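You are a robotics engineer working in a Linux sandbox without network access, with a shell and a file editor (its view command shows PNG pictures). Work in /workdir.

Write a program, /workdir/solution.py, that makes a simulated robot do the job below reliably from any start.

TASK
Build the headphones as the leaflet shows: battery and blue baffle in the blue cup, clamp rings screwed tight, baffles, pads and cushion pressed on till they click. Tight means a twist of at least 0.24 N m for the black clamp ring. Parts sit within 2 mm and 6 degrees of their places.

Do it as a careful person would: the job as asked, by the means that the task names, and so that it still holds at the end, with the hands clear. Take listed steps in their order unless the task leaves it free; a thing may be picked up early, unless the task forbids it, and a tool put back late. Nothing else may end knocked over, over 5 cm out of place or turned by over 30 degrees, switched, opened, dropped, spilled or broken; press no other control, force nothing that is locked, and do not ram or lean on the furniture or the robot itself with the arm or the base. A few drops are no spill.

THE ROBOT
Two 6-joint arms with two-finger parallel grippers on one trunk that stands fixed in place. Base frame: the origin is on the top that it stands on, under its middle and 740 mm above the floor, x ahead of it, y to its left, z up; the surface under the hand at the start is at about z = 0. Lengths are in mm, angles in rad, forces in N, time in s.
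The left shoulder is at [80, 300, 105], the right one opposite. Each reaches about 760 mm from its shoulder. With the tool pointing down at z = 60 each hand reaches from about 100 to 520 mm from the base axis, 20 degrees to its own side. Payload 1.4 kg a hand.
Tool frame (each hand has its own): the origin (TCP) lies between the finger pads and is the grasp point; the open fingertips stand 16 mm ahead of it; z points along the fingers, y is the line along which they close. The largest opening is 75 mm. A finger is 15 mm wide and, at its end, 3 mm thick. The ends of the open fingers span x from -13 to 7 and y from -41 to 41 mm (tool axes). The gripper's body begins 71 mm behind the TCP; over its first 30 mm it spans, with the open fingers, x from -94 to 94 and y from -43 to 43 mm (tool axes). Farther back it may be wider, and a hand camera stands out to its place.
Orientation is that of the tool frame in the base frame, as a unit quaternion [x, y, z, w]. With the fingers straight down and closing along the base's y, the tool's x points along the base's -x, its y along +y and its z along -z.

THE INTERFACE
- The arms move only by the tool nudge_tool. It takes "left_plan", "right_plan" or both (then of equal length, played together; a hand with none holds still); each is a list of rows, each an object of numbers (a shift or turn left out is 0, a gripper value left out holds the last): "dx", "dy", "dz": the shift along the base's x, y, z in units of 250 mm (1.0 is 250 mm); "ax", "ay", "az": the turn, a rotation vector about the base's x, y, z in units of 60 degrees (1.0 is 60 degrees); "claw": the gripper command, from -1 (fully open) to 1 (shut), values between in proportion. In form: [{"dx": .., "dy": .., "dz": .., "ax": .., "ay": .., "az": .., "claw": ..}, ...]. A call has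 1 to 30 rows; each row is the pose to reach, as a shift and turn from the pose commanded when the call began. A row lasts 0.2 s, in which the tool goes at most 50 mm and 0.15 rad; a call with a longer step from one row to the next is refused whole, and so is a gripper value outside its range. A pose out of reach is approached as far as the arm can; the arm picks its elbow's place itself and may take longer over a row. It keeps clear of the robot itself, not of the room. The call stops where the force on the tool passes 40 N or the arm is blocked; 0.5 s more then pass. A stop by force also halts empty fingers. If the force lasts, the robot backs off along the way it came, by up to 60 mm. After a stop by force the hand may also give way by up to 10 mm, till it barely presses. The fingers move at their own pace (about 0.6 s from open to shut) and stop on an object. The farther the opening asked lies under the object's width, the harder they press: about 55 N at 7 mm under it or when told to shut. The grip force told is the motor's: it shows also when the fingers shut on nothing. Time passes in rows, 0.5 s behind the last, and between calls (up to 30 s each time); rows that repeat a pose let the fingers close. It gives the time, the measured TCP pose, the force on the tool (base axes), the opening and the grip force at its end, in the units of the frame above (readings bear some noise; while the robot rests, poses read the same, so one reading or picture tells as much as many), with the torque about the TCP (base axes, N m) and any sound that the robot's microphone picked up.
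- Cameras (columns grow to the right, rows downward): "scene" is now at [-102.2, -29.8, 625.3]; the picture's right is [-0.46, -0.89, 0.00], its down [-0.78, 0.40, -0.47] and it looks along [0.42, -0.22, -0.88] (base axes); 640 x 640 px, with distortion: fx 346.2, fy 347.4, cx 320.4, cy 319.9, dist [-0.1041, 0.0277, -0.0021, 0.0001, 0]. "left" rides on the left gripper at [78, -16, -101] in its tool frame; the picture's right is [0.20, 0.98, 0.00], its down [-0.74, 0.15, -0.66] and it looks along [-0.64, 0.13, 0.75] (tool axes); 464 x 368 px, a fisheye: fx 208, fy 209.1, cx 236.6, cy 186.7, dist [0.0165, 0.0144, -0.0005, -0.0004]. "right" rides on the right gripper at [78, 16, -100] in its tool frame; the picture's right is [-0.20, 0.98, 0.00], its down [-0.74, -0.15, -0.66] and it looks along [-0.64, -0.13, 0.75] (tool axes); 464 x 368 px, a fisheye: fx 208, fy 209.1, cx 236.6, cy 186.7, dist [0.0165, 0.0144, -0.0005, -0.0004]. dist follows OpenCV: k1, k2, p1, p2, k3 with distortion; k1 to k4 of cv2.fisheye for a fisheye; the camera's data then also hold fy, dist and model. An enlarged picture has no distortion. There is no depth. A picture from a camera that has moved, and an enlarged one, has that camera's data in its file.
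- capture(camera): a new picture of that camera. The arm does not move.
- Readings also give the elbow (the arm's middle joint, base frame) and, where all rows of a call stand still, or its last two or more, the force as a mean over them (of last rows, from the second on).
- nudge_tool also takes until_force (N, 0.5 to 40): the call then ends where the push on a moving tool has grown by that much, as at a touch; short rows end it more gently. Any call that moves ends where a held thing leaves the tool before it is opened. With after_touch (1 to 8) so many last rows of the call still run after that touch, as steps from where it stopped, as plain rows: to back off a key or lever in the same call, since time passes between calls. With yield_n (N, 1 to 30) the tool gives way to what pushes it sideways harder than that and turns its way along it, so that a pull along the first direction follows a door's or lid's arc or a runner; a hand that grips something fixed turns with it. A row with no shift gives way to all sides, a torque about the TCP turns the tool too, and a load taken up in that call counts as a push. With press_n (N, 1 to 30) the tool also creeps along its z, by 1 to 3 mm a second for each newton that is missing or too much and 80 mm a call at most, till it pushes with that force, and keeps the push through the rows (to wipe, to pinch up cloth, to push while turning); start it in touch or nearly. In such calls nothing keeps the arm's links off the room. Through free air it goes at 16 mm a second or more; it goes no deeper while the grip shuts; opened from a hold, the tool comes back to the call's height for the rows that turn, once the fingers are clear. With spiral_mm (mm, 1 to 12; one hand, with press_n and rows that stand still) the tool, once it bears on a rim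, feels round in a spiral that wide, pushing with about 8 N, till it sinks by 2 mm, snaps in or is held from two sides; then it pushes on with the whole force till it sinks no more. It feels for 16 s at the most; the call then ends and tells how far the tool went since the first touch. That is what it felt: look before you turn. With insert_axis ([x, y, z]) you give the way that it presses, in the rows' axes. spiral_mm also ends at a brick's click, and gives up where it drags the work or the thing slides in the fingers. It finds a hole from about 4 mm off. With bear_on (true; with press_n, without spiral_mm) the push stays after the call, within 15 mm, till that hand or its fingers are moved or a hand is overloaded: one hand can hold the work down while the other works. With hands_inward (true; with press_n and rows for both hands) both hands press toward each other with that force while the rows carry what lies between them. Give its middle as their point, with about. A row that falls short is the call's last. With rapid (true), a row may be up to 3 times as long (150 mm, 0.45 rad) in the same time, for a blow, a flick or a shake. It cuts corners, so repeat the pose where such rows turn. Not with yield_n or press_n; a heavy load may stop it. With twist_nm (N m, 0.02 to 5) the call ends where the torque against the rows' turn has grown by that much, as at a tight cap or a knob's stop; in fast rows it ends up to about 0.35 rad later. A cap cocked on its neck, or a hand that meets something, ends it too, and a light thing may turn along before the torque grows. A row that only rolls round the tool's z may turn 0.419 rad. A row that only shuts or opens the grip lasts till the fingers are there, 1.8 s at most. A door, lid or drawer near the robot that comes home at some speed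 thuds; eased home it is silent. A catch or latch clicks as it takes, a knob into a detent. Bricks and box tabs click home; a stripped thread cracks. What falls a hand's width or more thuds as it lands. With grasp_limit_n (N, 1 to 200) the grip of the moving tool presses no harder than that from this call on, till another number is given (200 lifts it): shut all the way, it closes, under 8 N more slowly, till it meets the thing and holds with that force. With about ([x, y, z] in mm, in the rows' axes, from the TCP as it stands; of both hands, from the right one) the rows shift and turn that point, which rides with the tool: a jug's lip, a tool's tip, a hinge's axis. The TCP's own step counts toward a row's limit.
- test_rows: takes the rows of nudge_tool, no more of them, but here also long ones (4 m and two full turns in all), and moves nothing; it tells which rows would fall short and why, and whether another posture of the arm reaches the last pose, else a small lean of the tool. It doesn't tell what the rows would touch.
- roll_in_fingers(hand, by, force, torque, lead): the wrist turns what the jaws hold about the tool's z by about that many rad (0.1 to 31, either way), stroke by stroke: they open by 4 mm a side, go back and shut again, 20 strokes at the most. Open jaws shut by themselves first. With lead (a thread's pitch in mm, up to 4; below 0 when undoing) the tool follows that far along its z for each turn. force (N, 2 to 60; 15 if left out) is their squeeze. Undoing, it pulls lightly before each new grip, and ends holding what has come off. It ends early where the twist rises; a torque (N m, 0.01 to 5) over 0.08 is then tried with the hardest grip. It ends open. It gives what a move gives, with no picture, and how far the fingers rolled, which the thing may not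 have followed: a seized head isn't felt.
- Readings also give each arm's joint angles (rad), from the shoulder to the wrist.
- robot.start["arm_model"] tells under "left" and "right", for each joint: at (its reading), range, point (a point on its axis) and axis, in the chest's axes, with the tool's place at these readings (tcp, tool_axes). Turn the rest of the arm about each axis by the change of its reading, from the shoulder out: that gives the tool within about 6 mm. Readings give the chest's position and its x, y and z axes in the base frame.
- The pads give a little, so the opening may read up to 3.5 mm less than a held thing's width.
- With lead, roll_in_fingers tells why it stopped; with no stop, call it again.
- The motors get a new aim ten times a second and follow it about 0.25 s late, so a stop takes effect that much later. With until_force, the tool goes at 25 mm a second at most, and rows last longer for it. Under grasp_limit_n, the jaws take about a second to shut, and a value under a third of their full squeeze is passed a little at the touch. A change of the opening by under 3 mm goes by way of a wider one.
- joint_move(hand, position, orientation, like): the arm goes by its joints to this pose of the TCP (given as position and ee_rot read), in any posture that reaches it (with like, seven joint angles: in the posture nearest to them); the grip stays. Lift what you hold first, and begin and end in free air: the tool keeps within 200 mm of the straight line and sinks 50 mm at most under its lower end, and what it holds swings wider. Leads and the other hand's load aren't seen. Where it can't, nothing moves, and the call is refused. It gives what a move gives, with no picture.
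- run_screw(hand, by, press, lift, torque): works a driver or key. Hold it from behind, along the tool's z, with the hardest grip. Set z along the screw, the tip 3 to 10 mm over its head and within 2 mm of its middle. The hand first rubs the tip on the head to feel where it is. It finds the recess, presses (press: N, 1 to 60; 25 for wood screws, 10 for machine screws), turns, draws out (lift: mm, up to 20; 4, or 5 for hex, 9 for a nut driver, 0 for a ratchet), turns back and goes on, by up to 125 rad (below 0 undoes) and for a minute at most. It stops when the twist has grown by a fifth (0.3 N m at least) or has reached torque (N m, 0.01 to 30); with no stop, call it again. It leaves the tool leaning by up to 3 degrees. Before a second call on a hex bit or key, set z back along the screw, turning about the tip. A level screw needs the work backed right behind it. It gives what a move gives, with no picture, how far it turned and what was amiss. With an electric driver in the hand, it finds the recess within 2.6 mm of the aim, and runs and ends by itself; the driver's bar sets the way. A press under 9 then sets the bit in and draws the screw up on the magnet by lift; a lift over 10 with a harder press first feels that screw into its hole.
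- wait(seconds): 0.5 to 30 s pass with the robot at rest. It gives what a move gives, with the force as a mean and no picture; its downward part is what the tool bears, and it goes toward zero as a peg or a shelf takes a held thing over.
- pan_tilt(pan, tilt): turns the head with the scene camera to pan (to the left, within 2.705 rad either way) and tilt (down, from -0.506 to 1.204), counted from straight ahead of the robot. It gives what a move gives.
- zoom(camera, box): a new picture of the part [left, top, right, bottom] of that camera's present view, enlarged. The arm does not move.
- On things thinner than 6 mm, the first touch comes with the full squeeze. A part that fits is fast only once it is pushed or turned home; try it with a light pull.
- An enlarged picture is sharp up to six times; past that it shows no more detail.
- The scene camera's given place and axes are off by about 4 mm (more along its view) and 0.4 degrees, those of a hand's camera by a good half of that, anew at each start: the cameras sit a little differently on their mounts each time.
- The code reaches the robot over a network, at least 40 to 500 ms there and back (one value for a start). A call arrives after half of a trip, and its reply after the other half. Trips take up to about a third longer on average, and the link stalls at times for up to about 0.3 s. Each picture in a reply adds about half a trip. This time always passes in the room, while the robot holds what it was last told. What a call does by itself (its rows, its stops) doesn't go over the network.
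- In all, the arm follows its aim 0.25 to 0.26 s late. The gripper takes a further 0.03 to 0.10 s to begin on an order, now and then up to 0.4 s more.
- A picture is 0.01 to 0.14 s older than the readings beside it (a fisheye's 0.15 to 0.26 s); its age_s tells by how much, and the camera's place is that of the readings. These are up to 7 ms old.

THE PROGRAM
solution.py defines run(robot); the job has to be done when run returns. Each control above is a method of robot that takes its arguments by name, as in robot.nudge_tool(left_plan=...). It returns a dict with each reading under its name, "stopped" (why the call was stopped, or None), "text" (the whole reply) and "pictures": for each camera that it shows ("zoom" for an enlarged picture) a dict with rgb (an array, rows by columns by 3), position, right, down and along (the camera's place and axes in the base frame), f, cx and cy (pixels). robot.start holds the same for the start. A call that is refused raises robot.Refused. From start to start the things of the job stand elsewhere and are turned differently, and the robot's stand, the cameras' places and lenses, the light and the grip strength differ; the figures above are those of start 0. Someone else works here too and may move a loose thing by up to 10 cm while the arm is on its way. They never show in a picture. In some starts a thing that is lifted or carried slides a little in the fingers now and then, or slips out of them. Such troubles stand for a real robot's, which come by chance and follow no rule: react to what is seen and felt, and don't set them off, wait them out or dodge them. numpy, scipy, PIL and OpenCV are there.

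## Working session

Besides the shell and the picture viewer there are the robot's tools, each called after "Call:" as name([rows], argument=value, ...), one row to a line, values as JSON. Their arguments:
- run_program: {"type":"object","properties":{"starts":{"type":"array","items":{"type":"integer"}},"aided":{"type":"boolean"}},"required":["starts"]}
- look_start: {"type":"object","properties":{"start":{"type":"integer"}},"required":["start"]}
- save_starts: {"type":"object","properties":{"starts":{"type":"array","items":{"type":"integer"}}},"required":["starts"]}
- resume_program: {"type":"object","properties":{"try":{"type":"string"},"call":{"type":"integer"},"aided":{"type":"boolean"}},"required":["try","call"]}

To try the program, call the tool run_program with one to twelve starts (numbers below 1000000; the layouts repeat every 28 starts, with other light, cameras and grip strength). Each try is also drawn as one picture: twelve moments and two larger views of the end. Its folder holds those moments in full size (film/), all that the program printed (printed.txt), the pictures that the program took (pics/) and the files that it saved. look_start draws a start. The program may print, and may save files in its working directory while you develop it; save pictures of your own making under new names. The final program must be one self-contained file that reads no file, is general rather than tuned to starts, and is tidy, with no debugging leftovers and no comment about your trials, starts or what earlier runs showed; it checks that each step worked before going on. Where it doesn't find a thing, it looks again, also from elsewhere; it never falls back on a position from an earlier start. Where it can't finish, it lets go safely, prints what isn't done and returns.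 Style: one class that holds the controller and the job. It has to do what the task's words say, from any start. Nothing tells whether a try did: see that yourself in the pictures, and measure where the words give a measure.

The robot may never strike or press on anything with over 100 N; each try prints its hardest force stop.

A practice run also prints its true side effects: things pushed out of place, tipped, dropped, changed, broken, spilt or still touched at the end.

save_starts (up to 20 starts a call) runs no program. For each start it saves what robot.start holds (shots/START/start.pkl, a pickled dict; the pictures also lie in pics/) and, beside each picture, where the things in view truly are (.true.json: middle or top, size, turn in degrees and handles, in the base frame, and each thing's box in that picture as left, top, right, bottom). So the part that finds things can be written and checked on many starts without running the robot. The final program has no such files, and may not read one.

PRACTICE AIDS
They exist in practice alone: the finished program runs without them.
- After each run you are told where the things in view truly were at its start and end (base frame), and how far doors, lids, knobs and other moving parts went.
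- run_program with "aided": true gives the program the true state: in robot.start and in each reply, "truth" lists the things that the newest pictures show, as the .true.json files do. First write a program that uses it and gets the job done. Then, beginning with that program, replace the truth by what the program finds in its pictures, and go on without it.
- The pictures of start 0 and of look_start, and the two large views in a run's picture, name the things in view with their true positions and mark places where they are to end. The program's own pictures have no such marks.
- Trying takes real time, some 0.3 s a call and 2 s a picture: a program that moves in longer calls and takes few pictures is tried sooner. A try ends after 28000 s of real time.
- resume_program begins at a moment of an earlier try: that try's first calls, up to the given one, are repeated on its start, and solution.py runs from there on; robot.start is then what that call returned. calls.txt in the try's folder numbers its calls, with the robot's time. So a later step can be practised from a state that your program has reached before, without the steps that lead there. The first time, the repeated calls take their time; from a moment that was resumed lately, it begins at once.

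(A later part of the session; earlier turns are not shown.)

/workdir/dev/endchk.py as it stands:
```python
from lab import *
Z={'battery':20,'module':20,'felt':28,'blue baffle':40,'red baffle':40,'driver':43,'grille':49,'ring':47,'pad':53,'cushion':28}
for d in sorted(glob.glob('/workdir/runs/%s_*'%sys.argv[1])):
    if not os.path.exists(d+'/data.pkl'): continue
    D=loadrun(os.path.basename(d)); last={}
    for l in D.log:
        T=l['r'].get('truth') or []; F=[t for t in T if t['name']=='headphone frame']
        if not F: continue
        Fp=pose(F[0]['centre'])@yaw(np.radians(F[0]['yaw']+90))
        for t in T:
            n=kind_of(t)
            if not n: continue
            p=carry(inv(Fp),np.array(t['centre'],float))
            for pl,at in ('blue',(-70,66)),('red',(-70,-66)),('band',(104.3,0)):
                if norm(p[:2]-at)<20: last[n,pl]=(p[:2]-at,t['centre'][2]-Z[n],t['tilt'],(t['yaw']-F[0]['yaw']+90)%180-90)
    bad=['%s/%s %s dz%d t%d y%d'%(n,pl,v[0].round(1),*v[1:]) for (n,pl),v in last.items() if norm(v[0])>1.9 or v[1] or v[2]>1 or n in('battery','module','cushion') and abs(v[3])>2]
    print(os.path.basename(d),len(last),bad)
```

Call:
run_program(starts=[181,168,170,171,172,174,175,176,178,179,180,182], aided=true)

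```text
start 181: the program ran to its end; ended at 1682 s after 884 calls; force stops 0; side effects: none; picture: runs/045_start181/film.png
truly, at the start (base frame, mm): pouch battery middle [228.0, 215.0, 17.0], turned -86.0 degrees; radio module middle [140.0, 129.0, 5.0], turned -147.0 degrees; felt disc middle [419.0, 453.0, 16.0], turned 153.0 degrees; steel grille middle [308.0, 353.0, 19.0], turned -90.0 degrees; felt disc middle [276.0, -128.0, 16.0], turned 148.0 degrees; gold driver middle [168.0, 32.0, 8.0], turned -15.0 degrees; steel grille middle [308.0, -223.0, 19.0], turned -90.0 degrees; blue baffle middle [318.0, 253.0, 18.0], turned -90.0 degrees; black clamp ring middle [158.0, 208.0, 8.0], turned 53.0 degrees; brown ear pad middle [434.0, 255.0, 27.0], turned -90.0 degrees; red baffle middle [596.0, -258.0, 6.0], turned -63.0 degrees; black clamp ring middle [174.0, -131.0, 15.0], turned 45.0 degrees; brown ear pad middle [434.0, -125.0, 27.0], turned -90.0 degrees; headband cushion middle [441.0, -294.0, 28.0], turned -100.0 degrees; headphone frame middle [358.0, 65.0, 28.0], turned -90.0 degrees; grey work board middle [350.0, 65.0, 16.0], turned -90.0 degrees
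truly, at the end (base frame, mm): steel grille middle [287.0, 131.0, 49.0], turned 147.0 degrees; steel grille middle [291.0, -2.0, 49.0], turned 128.0 degrees; black clamp ring middle [287.0, 130.0, 47.0], turned -24.0 degrees; brown ear pad middle [287.0, 130.0, 53.0], turned -88.0 degrees; black clamp ring middle [292.0, -2.0, 47.0], turned -3.0 degrees; brown ear pad middle [292.0, -2.0, 53.0], turned -72.0 degrees; headband cushion middle [463.0, 70.0, 28.0], turned -88.0 degrees; headphone frame middle [359.0, 67.0, 28.0], turned -88.0 degrees; grey work board middle [350.0, 65.0, 16.0], turned -90.0 degrees
The headphones are built.

start 168: the program ran to its end; ended at 1449 s after 744 calls; force stops 0; side effects: none; picture: runs/045_start168/film.png
truly, at the start (base frame, mm): pouch battery middle [228.0, -85.0, 17.0], turned -86.0 degrees; radio module middle [116.0, -478.0, 5.0], turned -71.0 degrees; felt disc middle [360.0, 124.0, 16.0], turned 75.0 degrees; gold driver middle [178.0, 72.0, 13.0], turned -75.0 degrees; steel grille middle [308.0, 53.0, 19.0], turned -90.0 degrees; felt disc middle [483.0, -510.0, 16.0], turned 173.0 degrees; gold driver middle [179.0, -602.0, 13.0], turned 138.0 degrees; steel grille middle [308.0, -523.0, 19.0], turned -90.0 degrees; blue baffle middle [318.0, -47.0, 18.0], turned -90.0 degrees; black clamp ring middle [442.0, 74.0, 20.0], turned -153.0 degrees; brown ear pad middle [434.0, -45.0, 27.0], turned -90.0 degrees; red baffle middle [186.0, -273.0, 17.0], turned 89.0 degrees; black clamp ring middle [401.0, -574.0, 20.0], turned 81.0 degrees; brown ear pad middle [434.0, -425.0, 27.0], turned -90.0 degrees; headband cushion middle [304.0, -621.0, 28.0], turned -147.0 degrees; headphone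 frame middle [358.0, -235.0, 28.0], turned -90.0 degrees
truly, at the end (base frame, mm): pouch battery middle [287.0, -171.0, 20.0], turned -90.0 degrees; felt disc middle [286.0, -172.0, 28.0], turned -102.0 degrees; gold driver middle [287.0, -171.0, 43.0], turned -17.0 degrees; steel grille middle [287.0, -171.0, 49.0], turned 100.0 degrees; felt disc middle [286.0, -302.0, 28.0], turned -158.0 degrees; blue baffle middle [287.0, -171.0, 40.0], turned -133.0 degrees; black clamp ring middle [287.0, -171.0, 47.0], turned -8.0 degrees; brown ear pad middle [287.0, -171.0, 53.0], turned -33.0 degrees; black clamp ring middle [287.0, -303.0, 47.0], turned 86.0 degrees; brown ear pad middle [287.0, -303.0, 53.0], turned -48.0 degrees; headband cushion middle [461.0, -237.0, 28.0], turned -91.0 degrees; headphone frame middle [357.0, -237.0, 28.0], turned -90.0 degrees; grey work board middle [350.0, -235.0, 16.0], turned -90.0 degrees
The headphones are built.

start 170: the program ran to its end; ended at 1229 s after 759 calls; force stops 0; side effects: none; picture: runs/045_start170/film.png
truly, at the start (base frame, mm): pouch battery middle [228.0, 215.0, 17.0], turned -86.0 degrees; radio module middle [376.0, -297.0, 17.0], turned 75.0 degrees; felt disc middle [159.0, 228.0, 4.0], turned 141.0 degrees; gold driver middle [321.0, 276.0, 20.0], turned -94.0 degrees; steel grille middle [308.0, 353.0, 19.0], turned -90.0 degrees; felt disc middle [59.0, -142.0, 4.0], turned -51.0 degrees; gold driver middle [454.0, -211.0, 20.0], turned -102.0 degrees; steel grille middle [308.0, -223.0, 19.0], turned -90.0 degrees; blue baffle middle [171.0, 39.0, 14.0], turned -140.0 degrees; black clamp ring middle [429.0, 387.0, 20.0], turned -70.0 degrees; brown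 ear pad middle [424.0, 269.0, 27.0], turned 31.0 degrees; red baffle middle [234.0, -137.0, 18.0], turned -11.0 degrees; black clamp ring middle [537.0, -204.0, 14.0], turned -144.0 degrees; brown ear pad middle [481.0, -348.0, 23.0], turned -147.0 degrees; headband cushion middle [332.0, -354.0, 20.0], turned -128.0 degrees; headphone frame middle [358.0, 65.0, 28.0], turned -90.0 degrees
truly, at the end (base frame, mm): gold driver middle [287.0, 132.0, 43.0], turned -126.0 degrees; steel grille middle [287.0, 131.0, 49.0], turned -171.0 degrees; gold driver middle [288.0, 0.0, 43.0], turned -101.0 degrees; steel grille middle [288.0, 0.0, 49.0], turned -137.0 degrees; black clamp ring middle [286.0, 132.0, 47.0], turned 135.0 degrees; brown ear pad middle [286.0, 132.0, 53.0], turned -25.0 degrees; black clamp ring middle [288.0, 0.0, 47.0], turned 144.0 degrees; brown ear pad middle [288.0, 0.0, 53.0], turned 35.0 degrees; headband cushion middle [461.0, 68.0, 28.0], turned -89.0 degrees; headphone frame middle [357.0, 67.0, 28.0], turned -89.0 degrees; grey work board middle [350.0, 65.0, 16.0], turned -90.0 degrees
The headphones are built.

start 171: the program ran to its end; ended at 1212 s after 678 calls; force stops 0; side effects: none; picture: runs/045_start171/film.png
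truly, at the start (base frame, mm): pouch battery middle [228.0, 15.0, 17.0], turned -86.0 degrees; radio module middle [134.0, -433.0, 5.0], turned -144.0 degrees; felt disc middle [130.0, 10.0, 4.0], turned -33.0 degrees; gold driver middle [267.0, 260.0, 20.0], turned 119.0 degrees; steel grille middle [308.0, 153.0, 19.0], turned -90.0 degrees; felt disc middle [151.0, -280.0, 4.0], turned -17.0 degrees; gold driver middle [415.0, -437.0, 20.0], turned 141.0 degrees; steel grille middle [308.0, -423.0, 19.0], turned -90.0 degrees; blue baffle middle [318.0, 53.0, 18.0], turned -90.0 degrees; black clamp ring middle [471.0, 190.0, 20.0], turned 77.0 degrees; brown ear pad middle [434.0, 55.0, 27.0], turned -90.0 degrees; red baffle middle [299.0, -329.0, 18.0], turned 162.0 degrees; black clamp ring middle [517.0, -503.0, 17.0], turned 119.0 degrees; brown ear pad middle [434.0, -325.0, 27.0], turned -90.0 degrees; headband cushion middle [382.0, -540.0, 27.0], turned -90.0 degrees; headphone frame middle [358.0, -135.0, 28.0], turned -90.0 degrees
truly, at the end (base frame, mm): gold driver middle [287.0, -70.0, 43.0], turned -8.0 degrees; steel grille middle [287.0, -70.0, 49.0], turned -176.0 degrees; gold driver middle [288.0, -202.0, 43.0], turned 161.0 degrees; steel grille middle [289.0, -203.0, 49.0], turned -86.0 degrees; blue baffle middle [287.0, -70.0, 40.0], turned 114.0 degrees; black clamp ring middle [287.0, -70.0, 47.0], turned -36.0 degrees; brown ear pad middle [287.0, -70.0, 53.0], turned -137.0 degrees; red baffle middle [288.0, -202.0, 40.0], turned 141.0 degrees; black clamp ring middle [288.0, -202.0, 47.0], turned 84.0 degrees; brown ear pad middle [288.0, -202.0, 53.0], turned -61.0 degrees; headband cushion middle [462.0, -135.0, 28.0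], turned -89.0 degrees; headphone frame middle [358.0, -136.0, 28.0], turned -89.0 degrees
The headphones are built.

start 172: the program ran to its end; ended at 1327 s after 716 calls; force stops 0; side effects: none; picture: runs/045_start172/film.png
truly, at the start (base frame, mm): pouch battery middle [228.0, 215.0, 17.0], turned -86.0 degrees; radio module middle [140.0, -44.0, 5.0], turned -41.0 degrees; felt disc middle [215.0, 294.0, 16.0], turned 149.0 degrees; gold driver middle [361.0, 441.0, 20.0], turned -140.0 degrees; steel grille middle [308.0, 353.0, 19.0], turned -90.0 degrees; felt disc middle [127.0, -162.0, 4.0], turned 55.0 degrees; gold driver middle [422.0, -326.0, 20.0], turned 92.0 degrees; steel grille middle [308.0, -223.0, 19.0], turned -90.0 degrees; blue baffle middle [169.0, 112.0, 13.0], turned 61.0 degrees; black clamp ring middle [297.0, 280.0, 20.0], turned -76.0 degrees; brown ear pad middle [487.0, 382.0, 27.0], turned 172.0 degrees; red baffle middle [318.0, -123.0, 18.0], turned -90.0 degrees; black clamp ring middle [265.0, -320.0, 20.0], turned 73.0 degrees; brown ear pad middle [434.0, -125.0, 27.0], turned -90.0 degrees; headband cushion middle [495.0, -256.0, 28.0], turned -92.0 degrees; headphone frame middle [358.0, 65.0, 28.0], turned -90.0 degrees
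truly, at the end (base frame, mm): black clamp ring middle [287.0, 130.0, 47.0], turned -170.0 degrees; brown ear pad middle [287.0, 130.0, 53.0], turned -172.0 degrees; black clamp ring middle [289.0, -2.0, 47.0], turned 27.0 degrees; brown ear pad middle [289.0, -2.0, 53.0], turned -73.0 degrees; headband cushion middle [462.0, 66.0, 28.0], turned -89.0 degrees; headphone frame middle [358.0, 65.0, 28.0], turned -89.0 degrees
The headphones are built.

start 174: the program ran to its end; ended at 1216 s after 762 calls; force stops 0; side effects: none; picture: runs/045_start174/film.png
truly, at the start (base frame, mm): pouch battery middle [228.0, 165.0, 17.0], turned -86.0 degrees; radio module middle [176.0, -54.0, 11.0], turned -64.0 degrees; felt disc middle [330.0, 411.0, 16.0], turned 176.0 degrees; gold driver middle [402.0, 412.0, 20.0], turned 145.0 degrees; steel grille middle [308.0, 303.0, 19.0], turned -90.0 degrees; felt disc middle [129.0, -219.0, 4.0], turned -125.0 degrees; gold driver middle [226.0, -375.0, 20.0], turned 118.0 degrees; steel grille middle [308.0, -273.0, 19.0], turned -90.0 degrees; blue baffle middle [318.0, 203.0, 18.0], turned -90.0 degrees; black clamp ring middle [140.0, 164.0, 8.0], turned 132.0 degrees; brown ear pad middle [434.0, 205.0, 27.0], turned -90.0 degrees; red baffle middle [255.0, -165.0, 18.0], turned -109.0 degrees; black clamp ring middle [309.0, -388.0, 19.0], turned -153.0 degrees; brown ear pad middle [434.0, -175.0, 27.0], turned -90.0 degrees; headband cushion middle [459.0, -368.0, 28.0], turned 39.0 degrees; headphone frame middle [358.0, 15.0, 28.0], turned -90.0 degrees
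truly, at the end (base frame, mm): gold driver middle [286.0, 79.0, 43.0], turned -29.0 degrees; steel grille middle [286.0, 79.0, 49.0], turned 105.0 degrees; gold driver middle [287.0, -52.0, 43.0], turned 98.0 degrees; steel grille middle [287.0, -53.0, 49.0], turned -172.0 degrees; blue baffle middle [286.0, 79.0, 40.0], turned 159.0 degrees; black clamp ring middle [286.0, 79.0, 47.0], turned -12.0 degrees; brown ear pad middle [286.0, 79.0, 53.0], turned -133.0 degrees; red baffle middle [287.0, -53.0, 40.0], turned -151.0 degrees; black clamp ring middle [287.0, -53.0, 47.0], turned -17.0 degrees; brown ear pad middle [287.0, -53.0, 53.0], turned -74.0 degrees; headband cushion middle [461.0, 15.0, 28.0], turned -89.0 degrees; headphone frame middle [357.0, 14.0, 28.0], turned -90.0 degrees
The headphones are built.

start 175: the program ran to its end; ended at 1531 s after 766 calls; force stops 0; side effects: none; picture: runs/045_start175/film.png
truly, at the start (base frame, mm): pouch battery middle [228.0, 115.0, 17.0], turned -86.0 degrees; radio module middle [334.0, -421.0, 17.0], turned -72.0 degrees; felt disc middle [123.0, 166.0, 4.0], turned -49.0 degrees; gold driver middle [249.0, 362.0, 20.0], turned 69.0 degrees; steel grille middle [308.0, 253.0, 19.0], turned -90.0 degrees; felt disc middle [188.0, -417.0, 15.0], turned 141.0 degrees; gold driver middle [554.0, -371.0, 8.0], turned 65.0 degrees; steel grille middle [308.0, -323.0, 19.0], turned -90.0 degrees; blue baffle middle [318.0, 153.0, 18.0], turned -90.0 degrees; black clamp ring middle [182.0, 19.0, 17.0], turned 37.0 degrees; brown ear pad middle [486.0, 266.0, 27.0], turned 174.0 degrees; red baffle middle [318.0, -223.0, 18.0], turned -90.0 degrees; black clamp ring middle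 [179.0, -202.0, 16.0], turned 146.0 degrees; brown ear pad middle [434.0, -225.0, 27.0], turned -90.0 degrees; headband cushion middle [450.0, -430.0, 28.0], turned 57.0 degrees; headphone frame middle [358.0, -35.0, 28.0], turned -90.0 degrees
truly, at the end (base frame, mm): gold driver middle [286.0, 31.0, 43.0], turned -32.0 degrees; steel grille middle [286.0, 32.0, 49.0], turned -124.0 degrees; gold driver middle [287.0, -101.0, 43.0], turned -155.0 degrees; steel grille middle [287.0, -101.0, 49.0], turned -148.0 degrees; blue baffle middle [286.0, 31.0, 40.0], turned -119.0 degrees; black clamp ring middle [286.0, 31.0, 47.0], turned 7.0 degrees; brown ear pad middle [286.0, 31.0, 53.0], turned 101.0 degrees; red baffle middle [287.0, -101.0, 40.0], turned -151.0 degrees; black clamp ring middle [287.0, -101.0, 47.0], turned 80.0 degrees; brown ear pad middle [287.0, -101.0, 53.0], turned -73.0 degrees; headband cushion middle [461.0, -34.0, 28.0], turned -90.0 degrees; headphone frame middle [357.0, -34.0, 28.0], turned -90.0 degrees; grey work board middle [350.0, -35.0, 16.0], turned -90.0 degrees
The headphones are built.

start 176: the program ran to its end; ended at 1195 s after 636 calls; force stops 0; side effects: none; picture: runs/045_start176/film.png
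truly, at the start (base frame, mm): pouch battery middle [228.0, 115.0, 17.0], turned -86.0 degrees; radio module middle [456.0, -254.0, 17.0], turned 54.0 degrees; felt disc middle [421.0, 356.0, 16.0], turned -112.0 degrees; gold driver middle [334.0, 344.0, 20.0], turned 81.0 degrees; steel grille middle [308.0, 253.0, 19.0], turned -90.0 degrees; felt disc middle [369.0, -449.0, 11.0], turned -161.0 degrees; gold driver middle [170.0, -159.0, 8.0], turned -12.0 degrees; steel grille middle [308.0, -323.0, 19.0], turned -90.0 degrees; blue baffle middle [105.0, 118.0, 6.0], turned -100.0 degrees; black clamp ring middle [440.0, 124.0, 20.0], turned -76.0 degrees; brown ear pad middle [482.0, 242.0, 27.0], turned -4.0 degrees; red baffle middle [318.0, -223.0, 18.0], turned -90.0 degrees; black clamp ring middle [280.0, -397.0, 20.0], turned -39.0 degrees; brown ear pad middle [568.0, -365.0, 15.0], turned -134.0 degrees; headband cushion middle [474.0, -353.0, 28.0], turned -90.0 degrees; headphone frame middle [358.0, -35.0, 28.0], turned -90.0 degrees
truly, at the end (base frame, mm): gold driver middle [287.0, 30.0, 43.0], turned -10.0 degrees; steel grille middle [287.0, 30.0, 49.0], turned -140.0 degrees; gold driver middle [288.0, -102.0, 43.0], turned -21.0 degrees; steel grille middle [288.0, -102.0, 49.0], turned -85.0 degrees; blue baffle middle [287.0, 29.0, 40.0], turned -145.0 degrees; black clamp ring middle [287.0, 29.0, 47.0], turned -120.0 degrees; brown ear pad middle [287.0, 29.0, 53.0], turned -2.0 degrees; red baffle middle [288.0, -103.0, 40.0], turned -95.0 degrees; black clamp ring middle [288.0, -103.0, 47.0], turned -45.0 degrees; headband cushion middle [461.0, -34.0, 28.0], turned -89.0 degrees; headphone frame middle [357.0, -36.0, 28.0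], turned -89.0 degrees
The headphones are built.

start 178: the program ran to its end; ended at 1558 s after 822 calls; force stops 0; side effects: none; picture: runs/045_start178/film.png
truly, at the start (base frame, mm): pouch battery middle [228.0, 315.0, 17.0], turned -86.0 degrees; radio module middle [205.0, 7.0, 17.0], turned 149.0 degrees; felt disc middle [252.0, 513.0, 16.0], turned -95.0 degrees; gold driver middle [156.0, 493.0, 8.0], turned -28.0 degrees; steel grille middle [308.0, 453.0, 19.0], turned -90.0 degrees; felt disc middle [248.0, -240.0, 14.0], turned -160.0 degrees; gold driver middle [312.0, -44.0, 20.0], turned -116.0 degrees; steel grille middle [308.0, -123.0, 19.0], turned -90.0 degrees; blue baffle middle [101.0, 111.0, 6.0], turned 98.0 degrees; black clamp ring middle [424.0, 489.0, 20.0], turned 57.0 degrees; brown ear pad middle [431.0, 374.0, 27.0], turned 81.0 degrees; red baffle middle [381.0, -249.0, 14.0], turned -95.0 degrees; black clamp ring middle [168.0, -157.0, 14.0], turned 112.0 degrees; brown ear pad middle [438.0, -109.0, 27.0], turned -144.0 degrees; headband cushion middle [489.0, -251.0, 16.0], turned -180.0 degrees; headphone frame middle [358.0, 165.0, 28.0], turned -90.0 degrees
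truly, at the end (base frame, mm): steel grille middle [287.0, 230.0, 49.0], turned -157.0 degrees; steel grille middle [286.0, 98.0, 49.0], turned -106.0 degrees; black clamp ring middle [288.0, 230.0, 47.0], turned -98.0 degrees; brown ear pad middle [288.0, 230.0, 53.0], turned 79.0 degrees; black clamp ring middle [286.0, 98.0, 47.0], turned 103.0 degrees; brown ear pad middle [286.0, 98.0, 53.0], turned -68.0 degrees; headband cushion middle [461.0, 161.0, 28.0], turned -90.0 degrees; headphone frame middle [357.0, 163.0, 28.0], turned -91.0 degrees
The headphones are built.

start 179: the program ran to its end; ended at 1357 s after 767 calls; force stops 0; side effects: none; picture: runs/045_start179/film.png
truly, at the start (base frame, mm): pouch battery middle [228.0, -85.0, 17.0], turned -86.0 degrees; radio module middle [422.0, -529.0, 17.0], turned -116.0 degrees; felt disc middle [181.0, -322.0, 12.0], turned -71.0 degrees; gold driver middle [132.0, -171.0, 8.0], turned -10.0 degrees; steel grille middle [308.0, 53.0, 19.0], turned -90.0 degrees; felt disc middle [232.0, -461.0, 16.0], turned -90.0 degrees; gold driver middle [228.0, -607.0, 20.0], turned 5.0 degrees; steel grille middle [308.0, -523.0, 19.0], turned -90.0 degrees; blue baffle middle [264.0, 160.0, 18.0], turned -9.0 degrees; black clamp ring middle [182.0, 48.0, 17.0], turned -93.0 degrees; brown ear pad middle [457.0, -31.0, 27.0], turned 5.0 degrees; red baffle middle [345.0, -429.0, 18.0], turned -154.0 degrees; black clamp ring middle [149.0, -532.0, 8.0], turned 41.0 degrees; brown ear pad middle [365.0, -648.0, 24.0], turned -1.0 degrees; headband cushion middle [540.0, -599.0, 17.0], turned 9.0 degrees; headphone frame middle [358.0, -235.0, 28.0], turned -90.0 degrees
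truly, at the end (base frame, mm): radio module middle [287.0, -303.0, 20.0], turned -90.0 degrees; felt disc middle [286.0, -172.0, 28.0], turned -54.0 degrees; gold driver middle [287.0, -171.0, 43.0], turned -57.0 degrees; steel grille middle [287.0, -171.0, 49.0], turned -79.0 degrees; felt disc middle [288.0, -304.0, 28.0], turned -28.0 degrees; gold driver middle [287.0, -303.0, 43.0], turned -41.0 degrees; steel grille middle [287.0, -302.0, 49.0], turned -153.0 degrees; blue baffle middle [287.0, -171.0, 40.0], turned -141.0 degrees; black clamp ring middle [287.0, -171.0, 47.0], turned 122.0 degrees; brown ear pad middle [287.0, -171.0, 53.0], turned 93.0 degrees; red baffle middle [287.0, -303.0, 40.0], turned 124.0 degrees; black clamp ring middle [287.0, -303.0, 47.0], turned -31.0 degrees; brown ear pad middle [287.0, -303.0, 53.0], turned -1.0 degrees; headband cushion middle [461.0, -236.0, 28.0], turned -90.0 degrees; headphone frame middle [357.0, -237.0, 28.0], turned -90.0 degrees; grey work board middle [350.0, -235.0, 16.0], turned -90.0 degrees
The headphones are built.

start 180: the program ran to its end; ended at 1243 s after 753 calls; force stops 0; side effects: none; picture: runs/045_start180/film.png
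truly, at the start (base frame, mm): pouch battery middle [228.0, 215.0, 17.0], turned -86.0 degrees; radio module middle [406.0, -126.0, 17.0], turned 91.0 degrees; felt disc middle [191.0, 68.0, 16.0], turned 160.0 degrees; gold driver middle [173.0, 179.0, 10.0], turned -79.0 degrees; steel grille middle [308.0, 353.0, 19.0], turned -90.0 degrees; felt disc middle [235.0, -341.0, 13.0], turned -72.0 degrees; gold driver middle [484.0, -194.0, 20.0], turned -121.0 degrees; steel grille middle [308.0, -223.0, 19.0], turned -90.0 degrees; blue baffle middle [273.0, 470.0, 16.0], turned -53.0 degrees; black clamp ring middle [439.0, 402.0, 20.0], turned 85.0 degrees; brown ear pad middle [434.0, 255.0, 27.0], turned -90.0 degrees; red baffle middle [388.0, -328.0, 18.0], turned 74.0 degrees; black clamp ring middle [318.0, -103.0, 20.0], turned -86.0 degrees; brown ear pad middle [135.0, -133.0, 15.0], turned -60.0 degrees; headband cushion middle [553.0, -212.0, 16.0], turned 98.0 degrees; headphone frame middle [358.0, 65.0, 28.0], turned -90.0 degrees
truly, at the end (base frame, mm): black clamp ring middle [287.0, 130.0, 47.0], turned -69.0 degrees; brown ear pad middle [287.0, 130.0, 53.0], turned -89.0 degrees; black clamp ring middle [292.0, -2.0, 47.0], turned -145.0 degrees; brown ear pad middle [292.0, -2.0, 53.0], turned -150.0 degrees; headband cushion middle [464.0, 70.0, 28.0], turned -88.0 degrees
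The headphones are built.

start 182: the program ran to its end; ended at 1387 s after 791 calls; force stops 0; side effects: none; picture: runs/045_start182/film.png
truly, at the start (base frame, mm): pouch battery middle [228.0, 215.0, 17.0], turned -86.0 degrees; radio module middle [188.0, -102.0, 16.0], turned -36.0 degrees; gold driver middle [412.0, 457.0, 20.0], turned -13.0 degrees; steel grille middle [308.0, 353.0, 19.0], turned -90.0 degrees; felt disc middle [210.0, -337.0, 15.0], turned 13.0 degrees; gold driver middle [152.0, 56.0, 8.0], turned 76.0 degrees; steel grille middle [308.0, -223.0, 19.0], turned -90.0 degrees; blue baffle middle [95.0, 161.0, 6.0], turned -179.0 degrees; black clamp ring middle [450.0, 369.0, 20.0], turned -21.0 degrees; brown ear pad middle [407.0, 263.0, 27.0], turned 17.0 degrees; red baffle middle [318.0, -123.0, 18.0], turned -90.0 degrees; black clamp ring middle [320.0, -287.0, 20.0], turned 175.0 degrees; brown ear pad middle [571.0, -273.0, 15.0], turned -39.0 degrees; headband cushion middle [375.0, -352.0, 21.0], turned 124.0 degrees; headphone frame middle [358.0, 65.0, 28.0], turned -90.0 degrees; grey work board middle [350.0, 65.0, 16.0], turned -90.0 degrees
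truly, at the end (base frame, mm): gold driver middle [289.0, 130.0, 43.0], turned -38.0 degrees; steel grille middle [289.0, 130.0, 49.0], turned -133.0 degrees; gold driver middle [287.0, -2.0, 43.0], turned -62.0 degrees; steel grille middle [287.0, -3.0, 49.0], turned -133.0 degrees; blue baffle middle [289.0, 130.0, 40.0], turned 142.0 degrees; black clamp ring middle [289.0, 130.0, 47.0], turned 93.0 degrees; brown ear pad middle [289.0, 130.0, 53.0], turned 15.0 degrees; red baffle middle [287.0, -2.0, 40.0], turned -114.0 degrees; black clamp ring middle [287.0, -2.0, 47.0], turned 153.0 degrees; headband cushion middle [462.0, 61.0, 28.0], turned -90.0 degrees; headphone frame middle [358.0, 63.0, 28.0], turned -91.0 degrees; grey work board middle [350.0, 65.0, 16.0], turned -90.0 degrees
The headphones are built.
```

```bash
cd /workdir; cp -r src old/src_045; cd dev; python3 endchk.py 045; cd ..; grep -E "SETBACK|BUG|EXAMINE [a-z ]* False|pop|SLID" runs/045_*/log.txt | cut -c10-230
```

```text
045_start168 15 []
045_start170 15 []
045_start171 15 []
045_start172 15 []
045_start174 15 ['felt/red [ 0. -2.] dz0 t0 y39', 'felt/blue [-1. -3.] dz0 t0 y72']
045_start175 15 []
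045_start176 15 []
045_start178 15 []
045_start179 15 []
045_start180 15 []
045_start181 15 []
045_start182 15 ['felt/red [ 2.1 -0.2] dz0 t0 y-73']
start168/log.txt:[139 261]  SLID [ 0.4  0.1 -0.7 -0.1 -0.2  0. ]
start168/log.txt:[155 297] SETBACK the felt is not where it was ['approach', 'approach', 'see']
start168/log.txt:[180 347]  SLID [ 0.2  0.  -0.5 -0.1 -0.7 -0. ]
start168/log.txt:[279 533]  SLID [-0.4 -0.   0.7 -0.2  0.2 -0.1]
start168/log.txt:[330 628]  SLID [-0.6 -0.1  1.3 -0.2  0.5 -0.1]
start168/log.txt:[379 709]  SLID [ 0.5  0.3 -1.1 -0.7 -0.  -0. ]
start168/log.txt:[406 756]  SLID [ 0.5  0.1 -0.9 -0.3  0.  -0. ]
start168/log.txt:[436 823]   ! nudge_tool None {'heard': 'pop'}
start168/log.txt:[594 1147]   ! nudge_tool None {'heard': 'pop'}
start168/log.txt:[735 1427]   ! nudge_tool None {'heard': 'pop'}
start170/log.txt:[104 147]  SLID [ 0.   0.2 -0.2 -0.7 -0.1 -0.5]
start170/log.txt:[590 912]   ! nudge_tool None {'heard': 'pop'}
start170/log.txt:[647 1018] SETBACK the cushion has moved []
start170/log.txt:[691 1114]  SLID [-0.3  0.2  1.  -2.1 -0.3 -0.1]
start170/log.txt:[741 1195]  SLID [ 5.2  0.4  1.3 -1.1  0.1  3.6]
start171/log.txt:[111 184]  SLID [ 0.1  0.   0.1 -0.2  2.3 -0.3]
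start171/log.txt:[565 998] SETBACK the pad is not where it was ['approach', 'approach', 'see']
start171/log.txt:[590 1042]  SLID [ 0.3  0.2 -0.4 -0.6  0.6  0.1]
start171/log.txt:[664 1178]  SLID [-0.1 -0.1  0.8  0.3 -0.7 -0.2]
start172/log.txt:[92 170] SETBACK the module is not where it was ['approach', 'approach', 'see']
start172/log.txt:[152 302]  SLID [-0.3 -0.1 -0.   0.7 -0.2  0.1]
start172/log.txt:[174 331]  SLID [ 0.5  0.1 -0.8 -0.2 -0.1  0. ]
start172/log.txt:[208 399]  SLID [ 0.1 -0.1 -0.5  0.1 -0.6 -0. ]
start172/log.txt:[435 785]   ! nudge_tool None {'heard': 'pop'}
start172/log.txt:[525 957]   ! nudge_tool None {'heard': 'pop'}
start172/log.txt:[673 1241]  SLID [ 0.1 -4.4 -0.4 10.  -0.4 -1.1]
start174/log.txt:[321 468]  SLID [ 0.4 -0.3 -0.6  0.7 -0.   0. ]
start174/log.txt:[354 520]  SLID [ 0.4  0.2 -0.7 -0.5 -0.   0. ]
start174/log.txt:[411 624]   ! nudge_tool None {'heard': 'pop'}
start174/log.txt:[536 842]   ! nudge_tool None {'heard': 'pop'}
start174/log.txt:[719 1139]  SLID [ 2.4 -0.3 -1.5  0.7 -1.3 -1. ]
start175/log.txt:[131 286]  SLID [ 0.2  0.  -0.3  0.3 -1.8  0.1]
start175/log.txt:[173 365] SETBACK the felt is not where it was ['approach', 'approach', 'see']
start175/log.txt:[192 408]  SLID [ 0.  -0.1 -1.1 -2.6 -9.1 -0.5]
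start175/log.txt:[194 413]  SLID [-0.4  0.   0.4 -0.6 -3.6 -0. ]
start175/log.txt:[197 424]  SLID [-0.4 -0.   0.7 -0.2 -1.2  0. ]
start175/log.txt:[214 475] SETBACK the felt does not go into its place []
start175/log.txt:[219 481]  SLID [-0.8  0.2  0.5  1.2 -5.2  0.9]
start175/log.txt:[330 684]  SLID [ 0.2  0.1 -0.6 -0.1 -0.3 -0. ]
start176/log.txt:[104 208]  SLID [-0.4 -0.2  0.1  0.2  1.6  1.1]
start176/log.txt:[151 286]  SLID [ 0.3  0.1 -0.6 -0.1 -0.2  0. ]
start176/log.txt:[187 359]  SLID [ 0.2 -0.1 -0.6 -0.2 -0.3 -0. ]
start176/log.txt:[346 623]  SLID [ 0.4  0.2 -0.6 -0.2 -0.1 -0. ]
start178/log.txt:[121 248]  SLID [ 0.3 -0.1 -0.6  0.1  0.2 -0.3]
start178/log.txt:[174 346]  SLID [ 0.3 -0.1 -0.5 -0.  -0.1 -0. ]
start178/log.txt:[197 386]  SLID [ 0.2 -0.2 -0.5  0.3 -0.4  0. ]
start178/log.txt:[330 648] SETBACK the driver does not go into its place []
start178/log.txt:[416 773]  SLID [ 0.2  0.  -0.3 -0.6 -0.2  0. ]
start178/log.txt:[743 1414]  SLID [ 1.8 -0.2 -0.1  0.2  0.3  1.5]
start178/log.txt:[768 1459] SETBACK the place of the cushion is not to be made out ['insert', 'sight']
start178/log.txt:[811 1535]   ! nudge_tool None {'heard': 'pop'}
start179/log.txt:[269 484]  SLID [-0.1  0.  -0.1  0.3 -0.9 -0. ]
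start179/log.txt:[660 1154]  SLID [ 1.7  1.4 -1.   2.2  3.1  0.9]
start179/log.txt:[698 1220] SETBACK the cushion has moved []
start179/log.txt:[757 1339]   ! nudge_tool None {'heard': 'pop'}
start180/log.txt:[109 165]  SLID [-0.2 -0.3  0.3  0.7  0.3 -0.4]
start180/log.txt:[533 828]   ! nudge_tool None {'heard': 'pop'}
start180/log.txt:[664 1044]  SLID [ 0.2 -0.  -0.4  0.   0.  -0. ]
start180/log.txt:[681 1090] SETBACK the cushion is not in the fingers ['grasp']
start180/log.txt:[708 1159]  SLID [ 0.6 -0.1 -0.4 -0.5  0.4  0.7]
start180/log.txt:[744 1225]   ! nudge_tool None {'heard': 'pop'}
start181/log.txt:[135 282] SETBACK the module is not where it was ['approach', 'approach', 'see']
start181/log.txt:[320 627] SETBACK the driver has moved []
start181/log.txt:[812 1540]  SLID [-0.3  1.8  0.2 -9.5  0.6  4.8]
start181/log.txt:[836 1600] SETBACK the left arm stopped short: stopped in row 3 (left hand): the arm was blocked; the commanded pose is now the measured one ['insert', 'press', 'follow', 'follow']
start182/log.txt:[136 247]  SLID [-0.3 -0.3  0.1  1.1  0.   0.6]
start182/log.txt:[157 280]  SLID [ 0.2 -0.  -0.4  1.   0.4  0.5]
start182/log.txt:[179 310]  SLID [-0.2 -0.9 -4.1  7.8  0.2  0. ]
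start182/log.txt:[193 344] EXAMINE felt False 0.89 [-2.1 -0.1  0.   0.  -0.   0. ] [([285.0, -1.0, 28.0], 0)]
start182/log.txt:[197 348] EXAMINE felt False 0.83 [-2.  -0.2  0.   0.  -0.  -0. ] [([285.0, -1.0, 28.0], 0)]
start182/log.txt:[270 466]  SLID [ -2.4  -0.1  -0.    0.6 -18.8   0.1]
start182/log.txt:[270 466] SETBACK the blue baffle has slid in the fingers ['insert', 'sight', 'sight', 'check_hold']
start182/log.txt:[293 499] SETBACK the blue baffle is not where it was ['approach', 'approach', 'see']
start182/log.txt:[452 754]  SLID [ 0.5  0.1 -0.8 -0.3  0.1  0. ]
start182/log.txt:[586 1005]   ! nudge_tool None {'heard': 'pop'}
```

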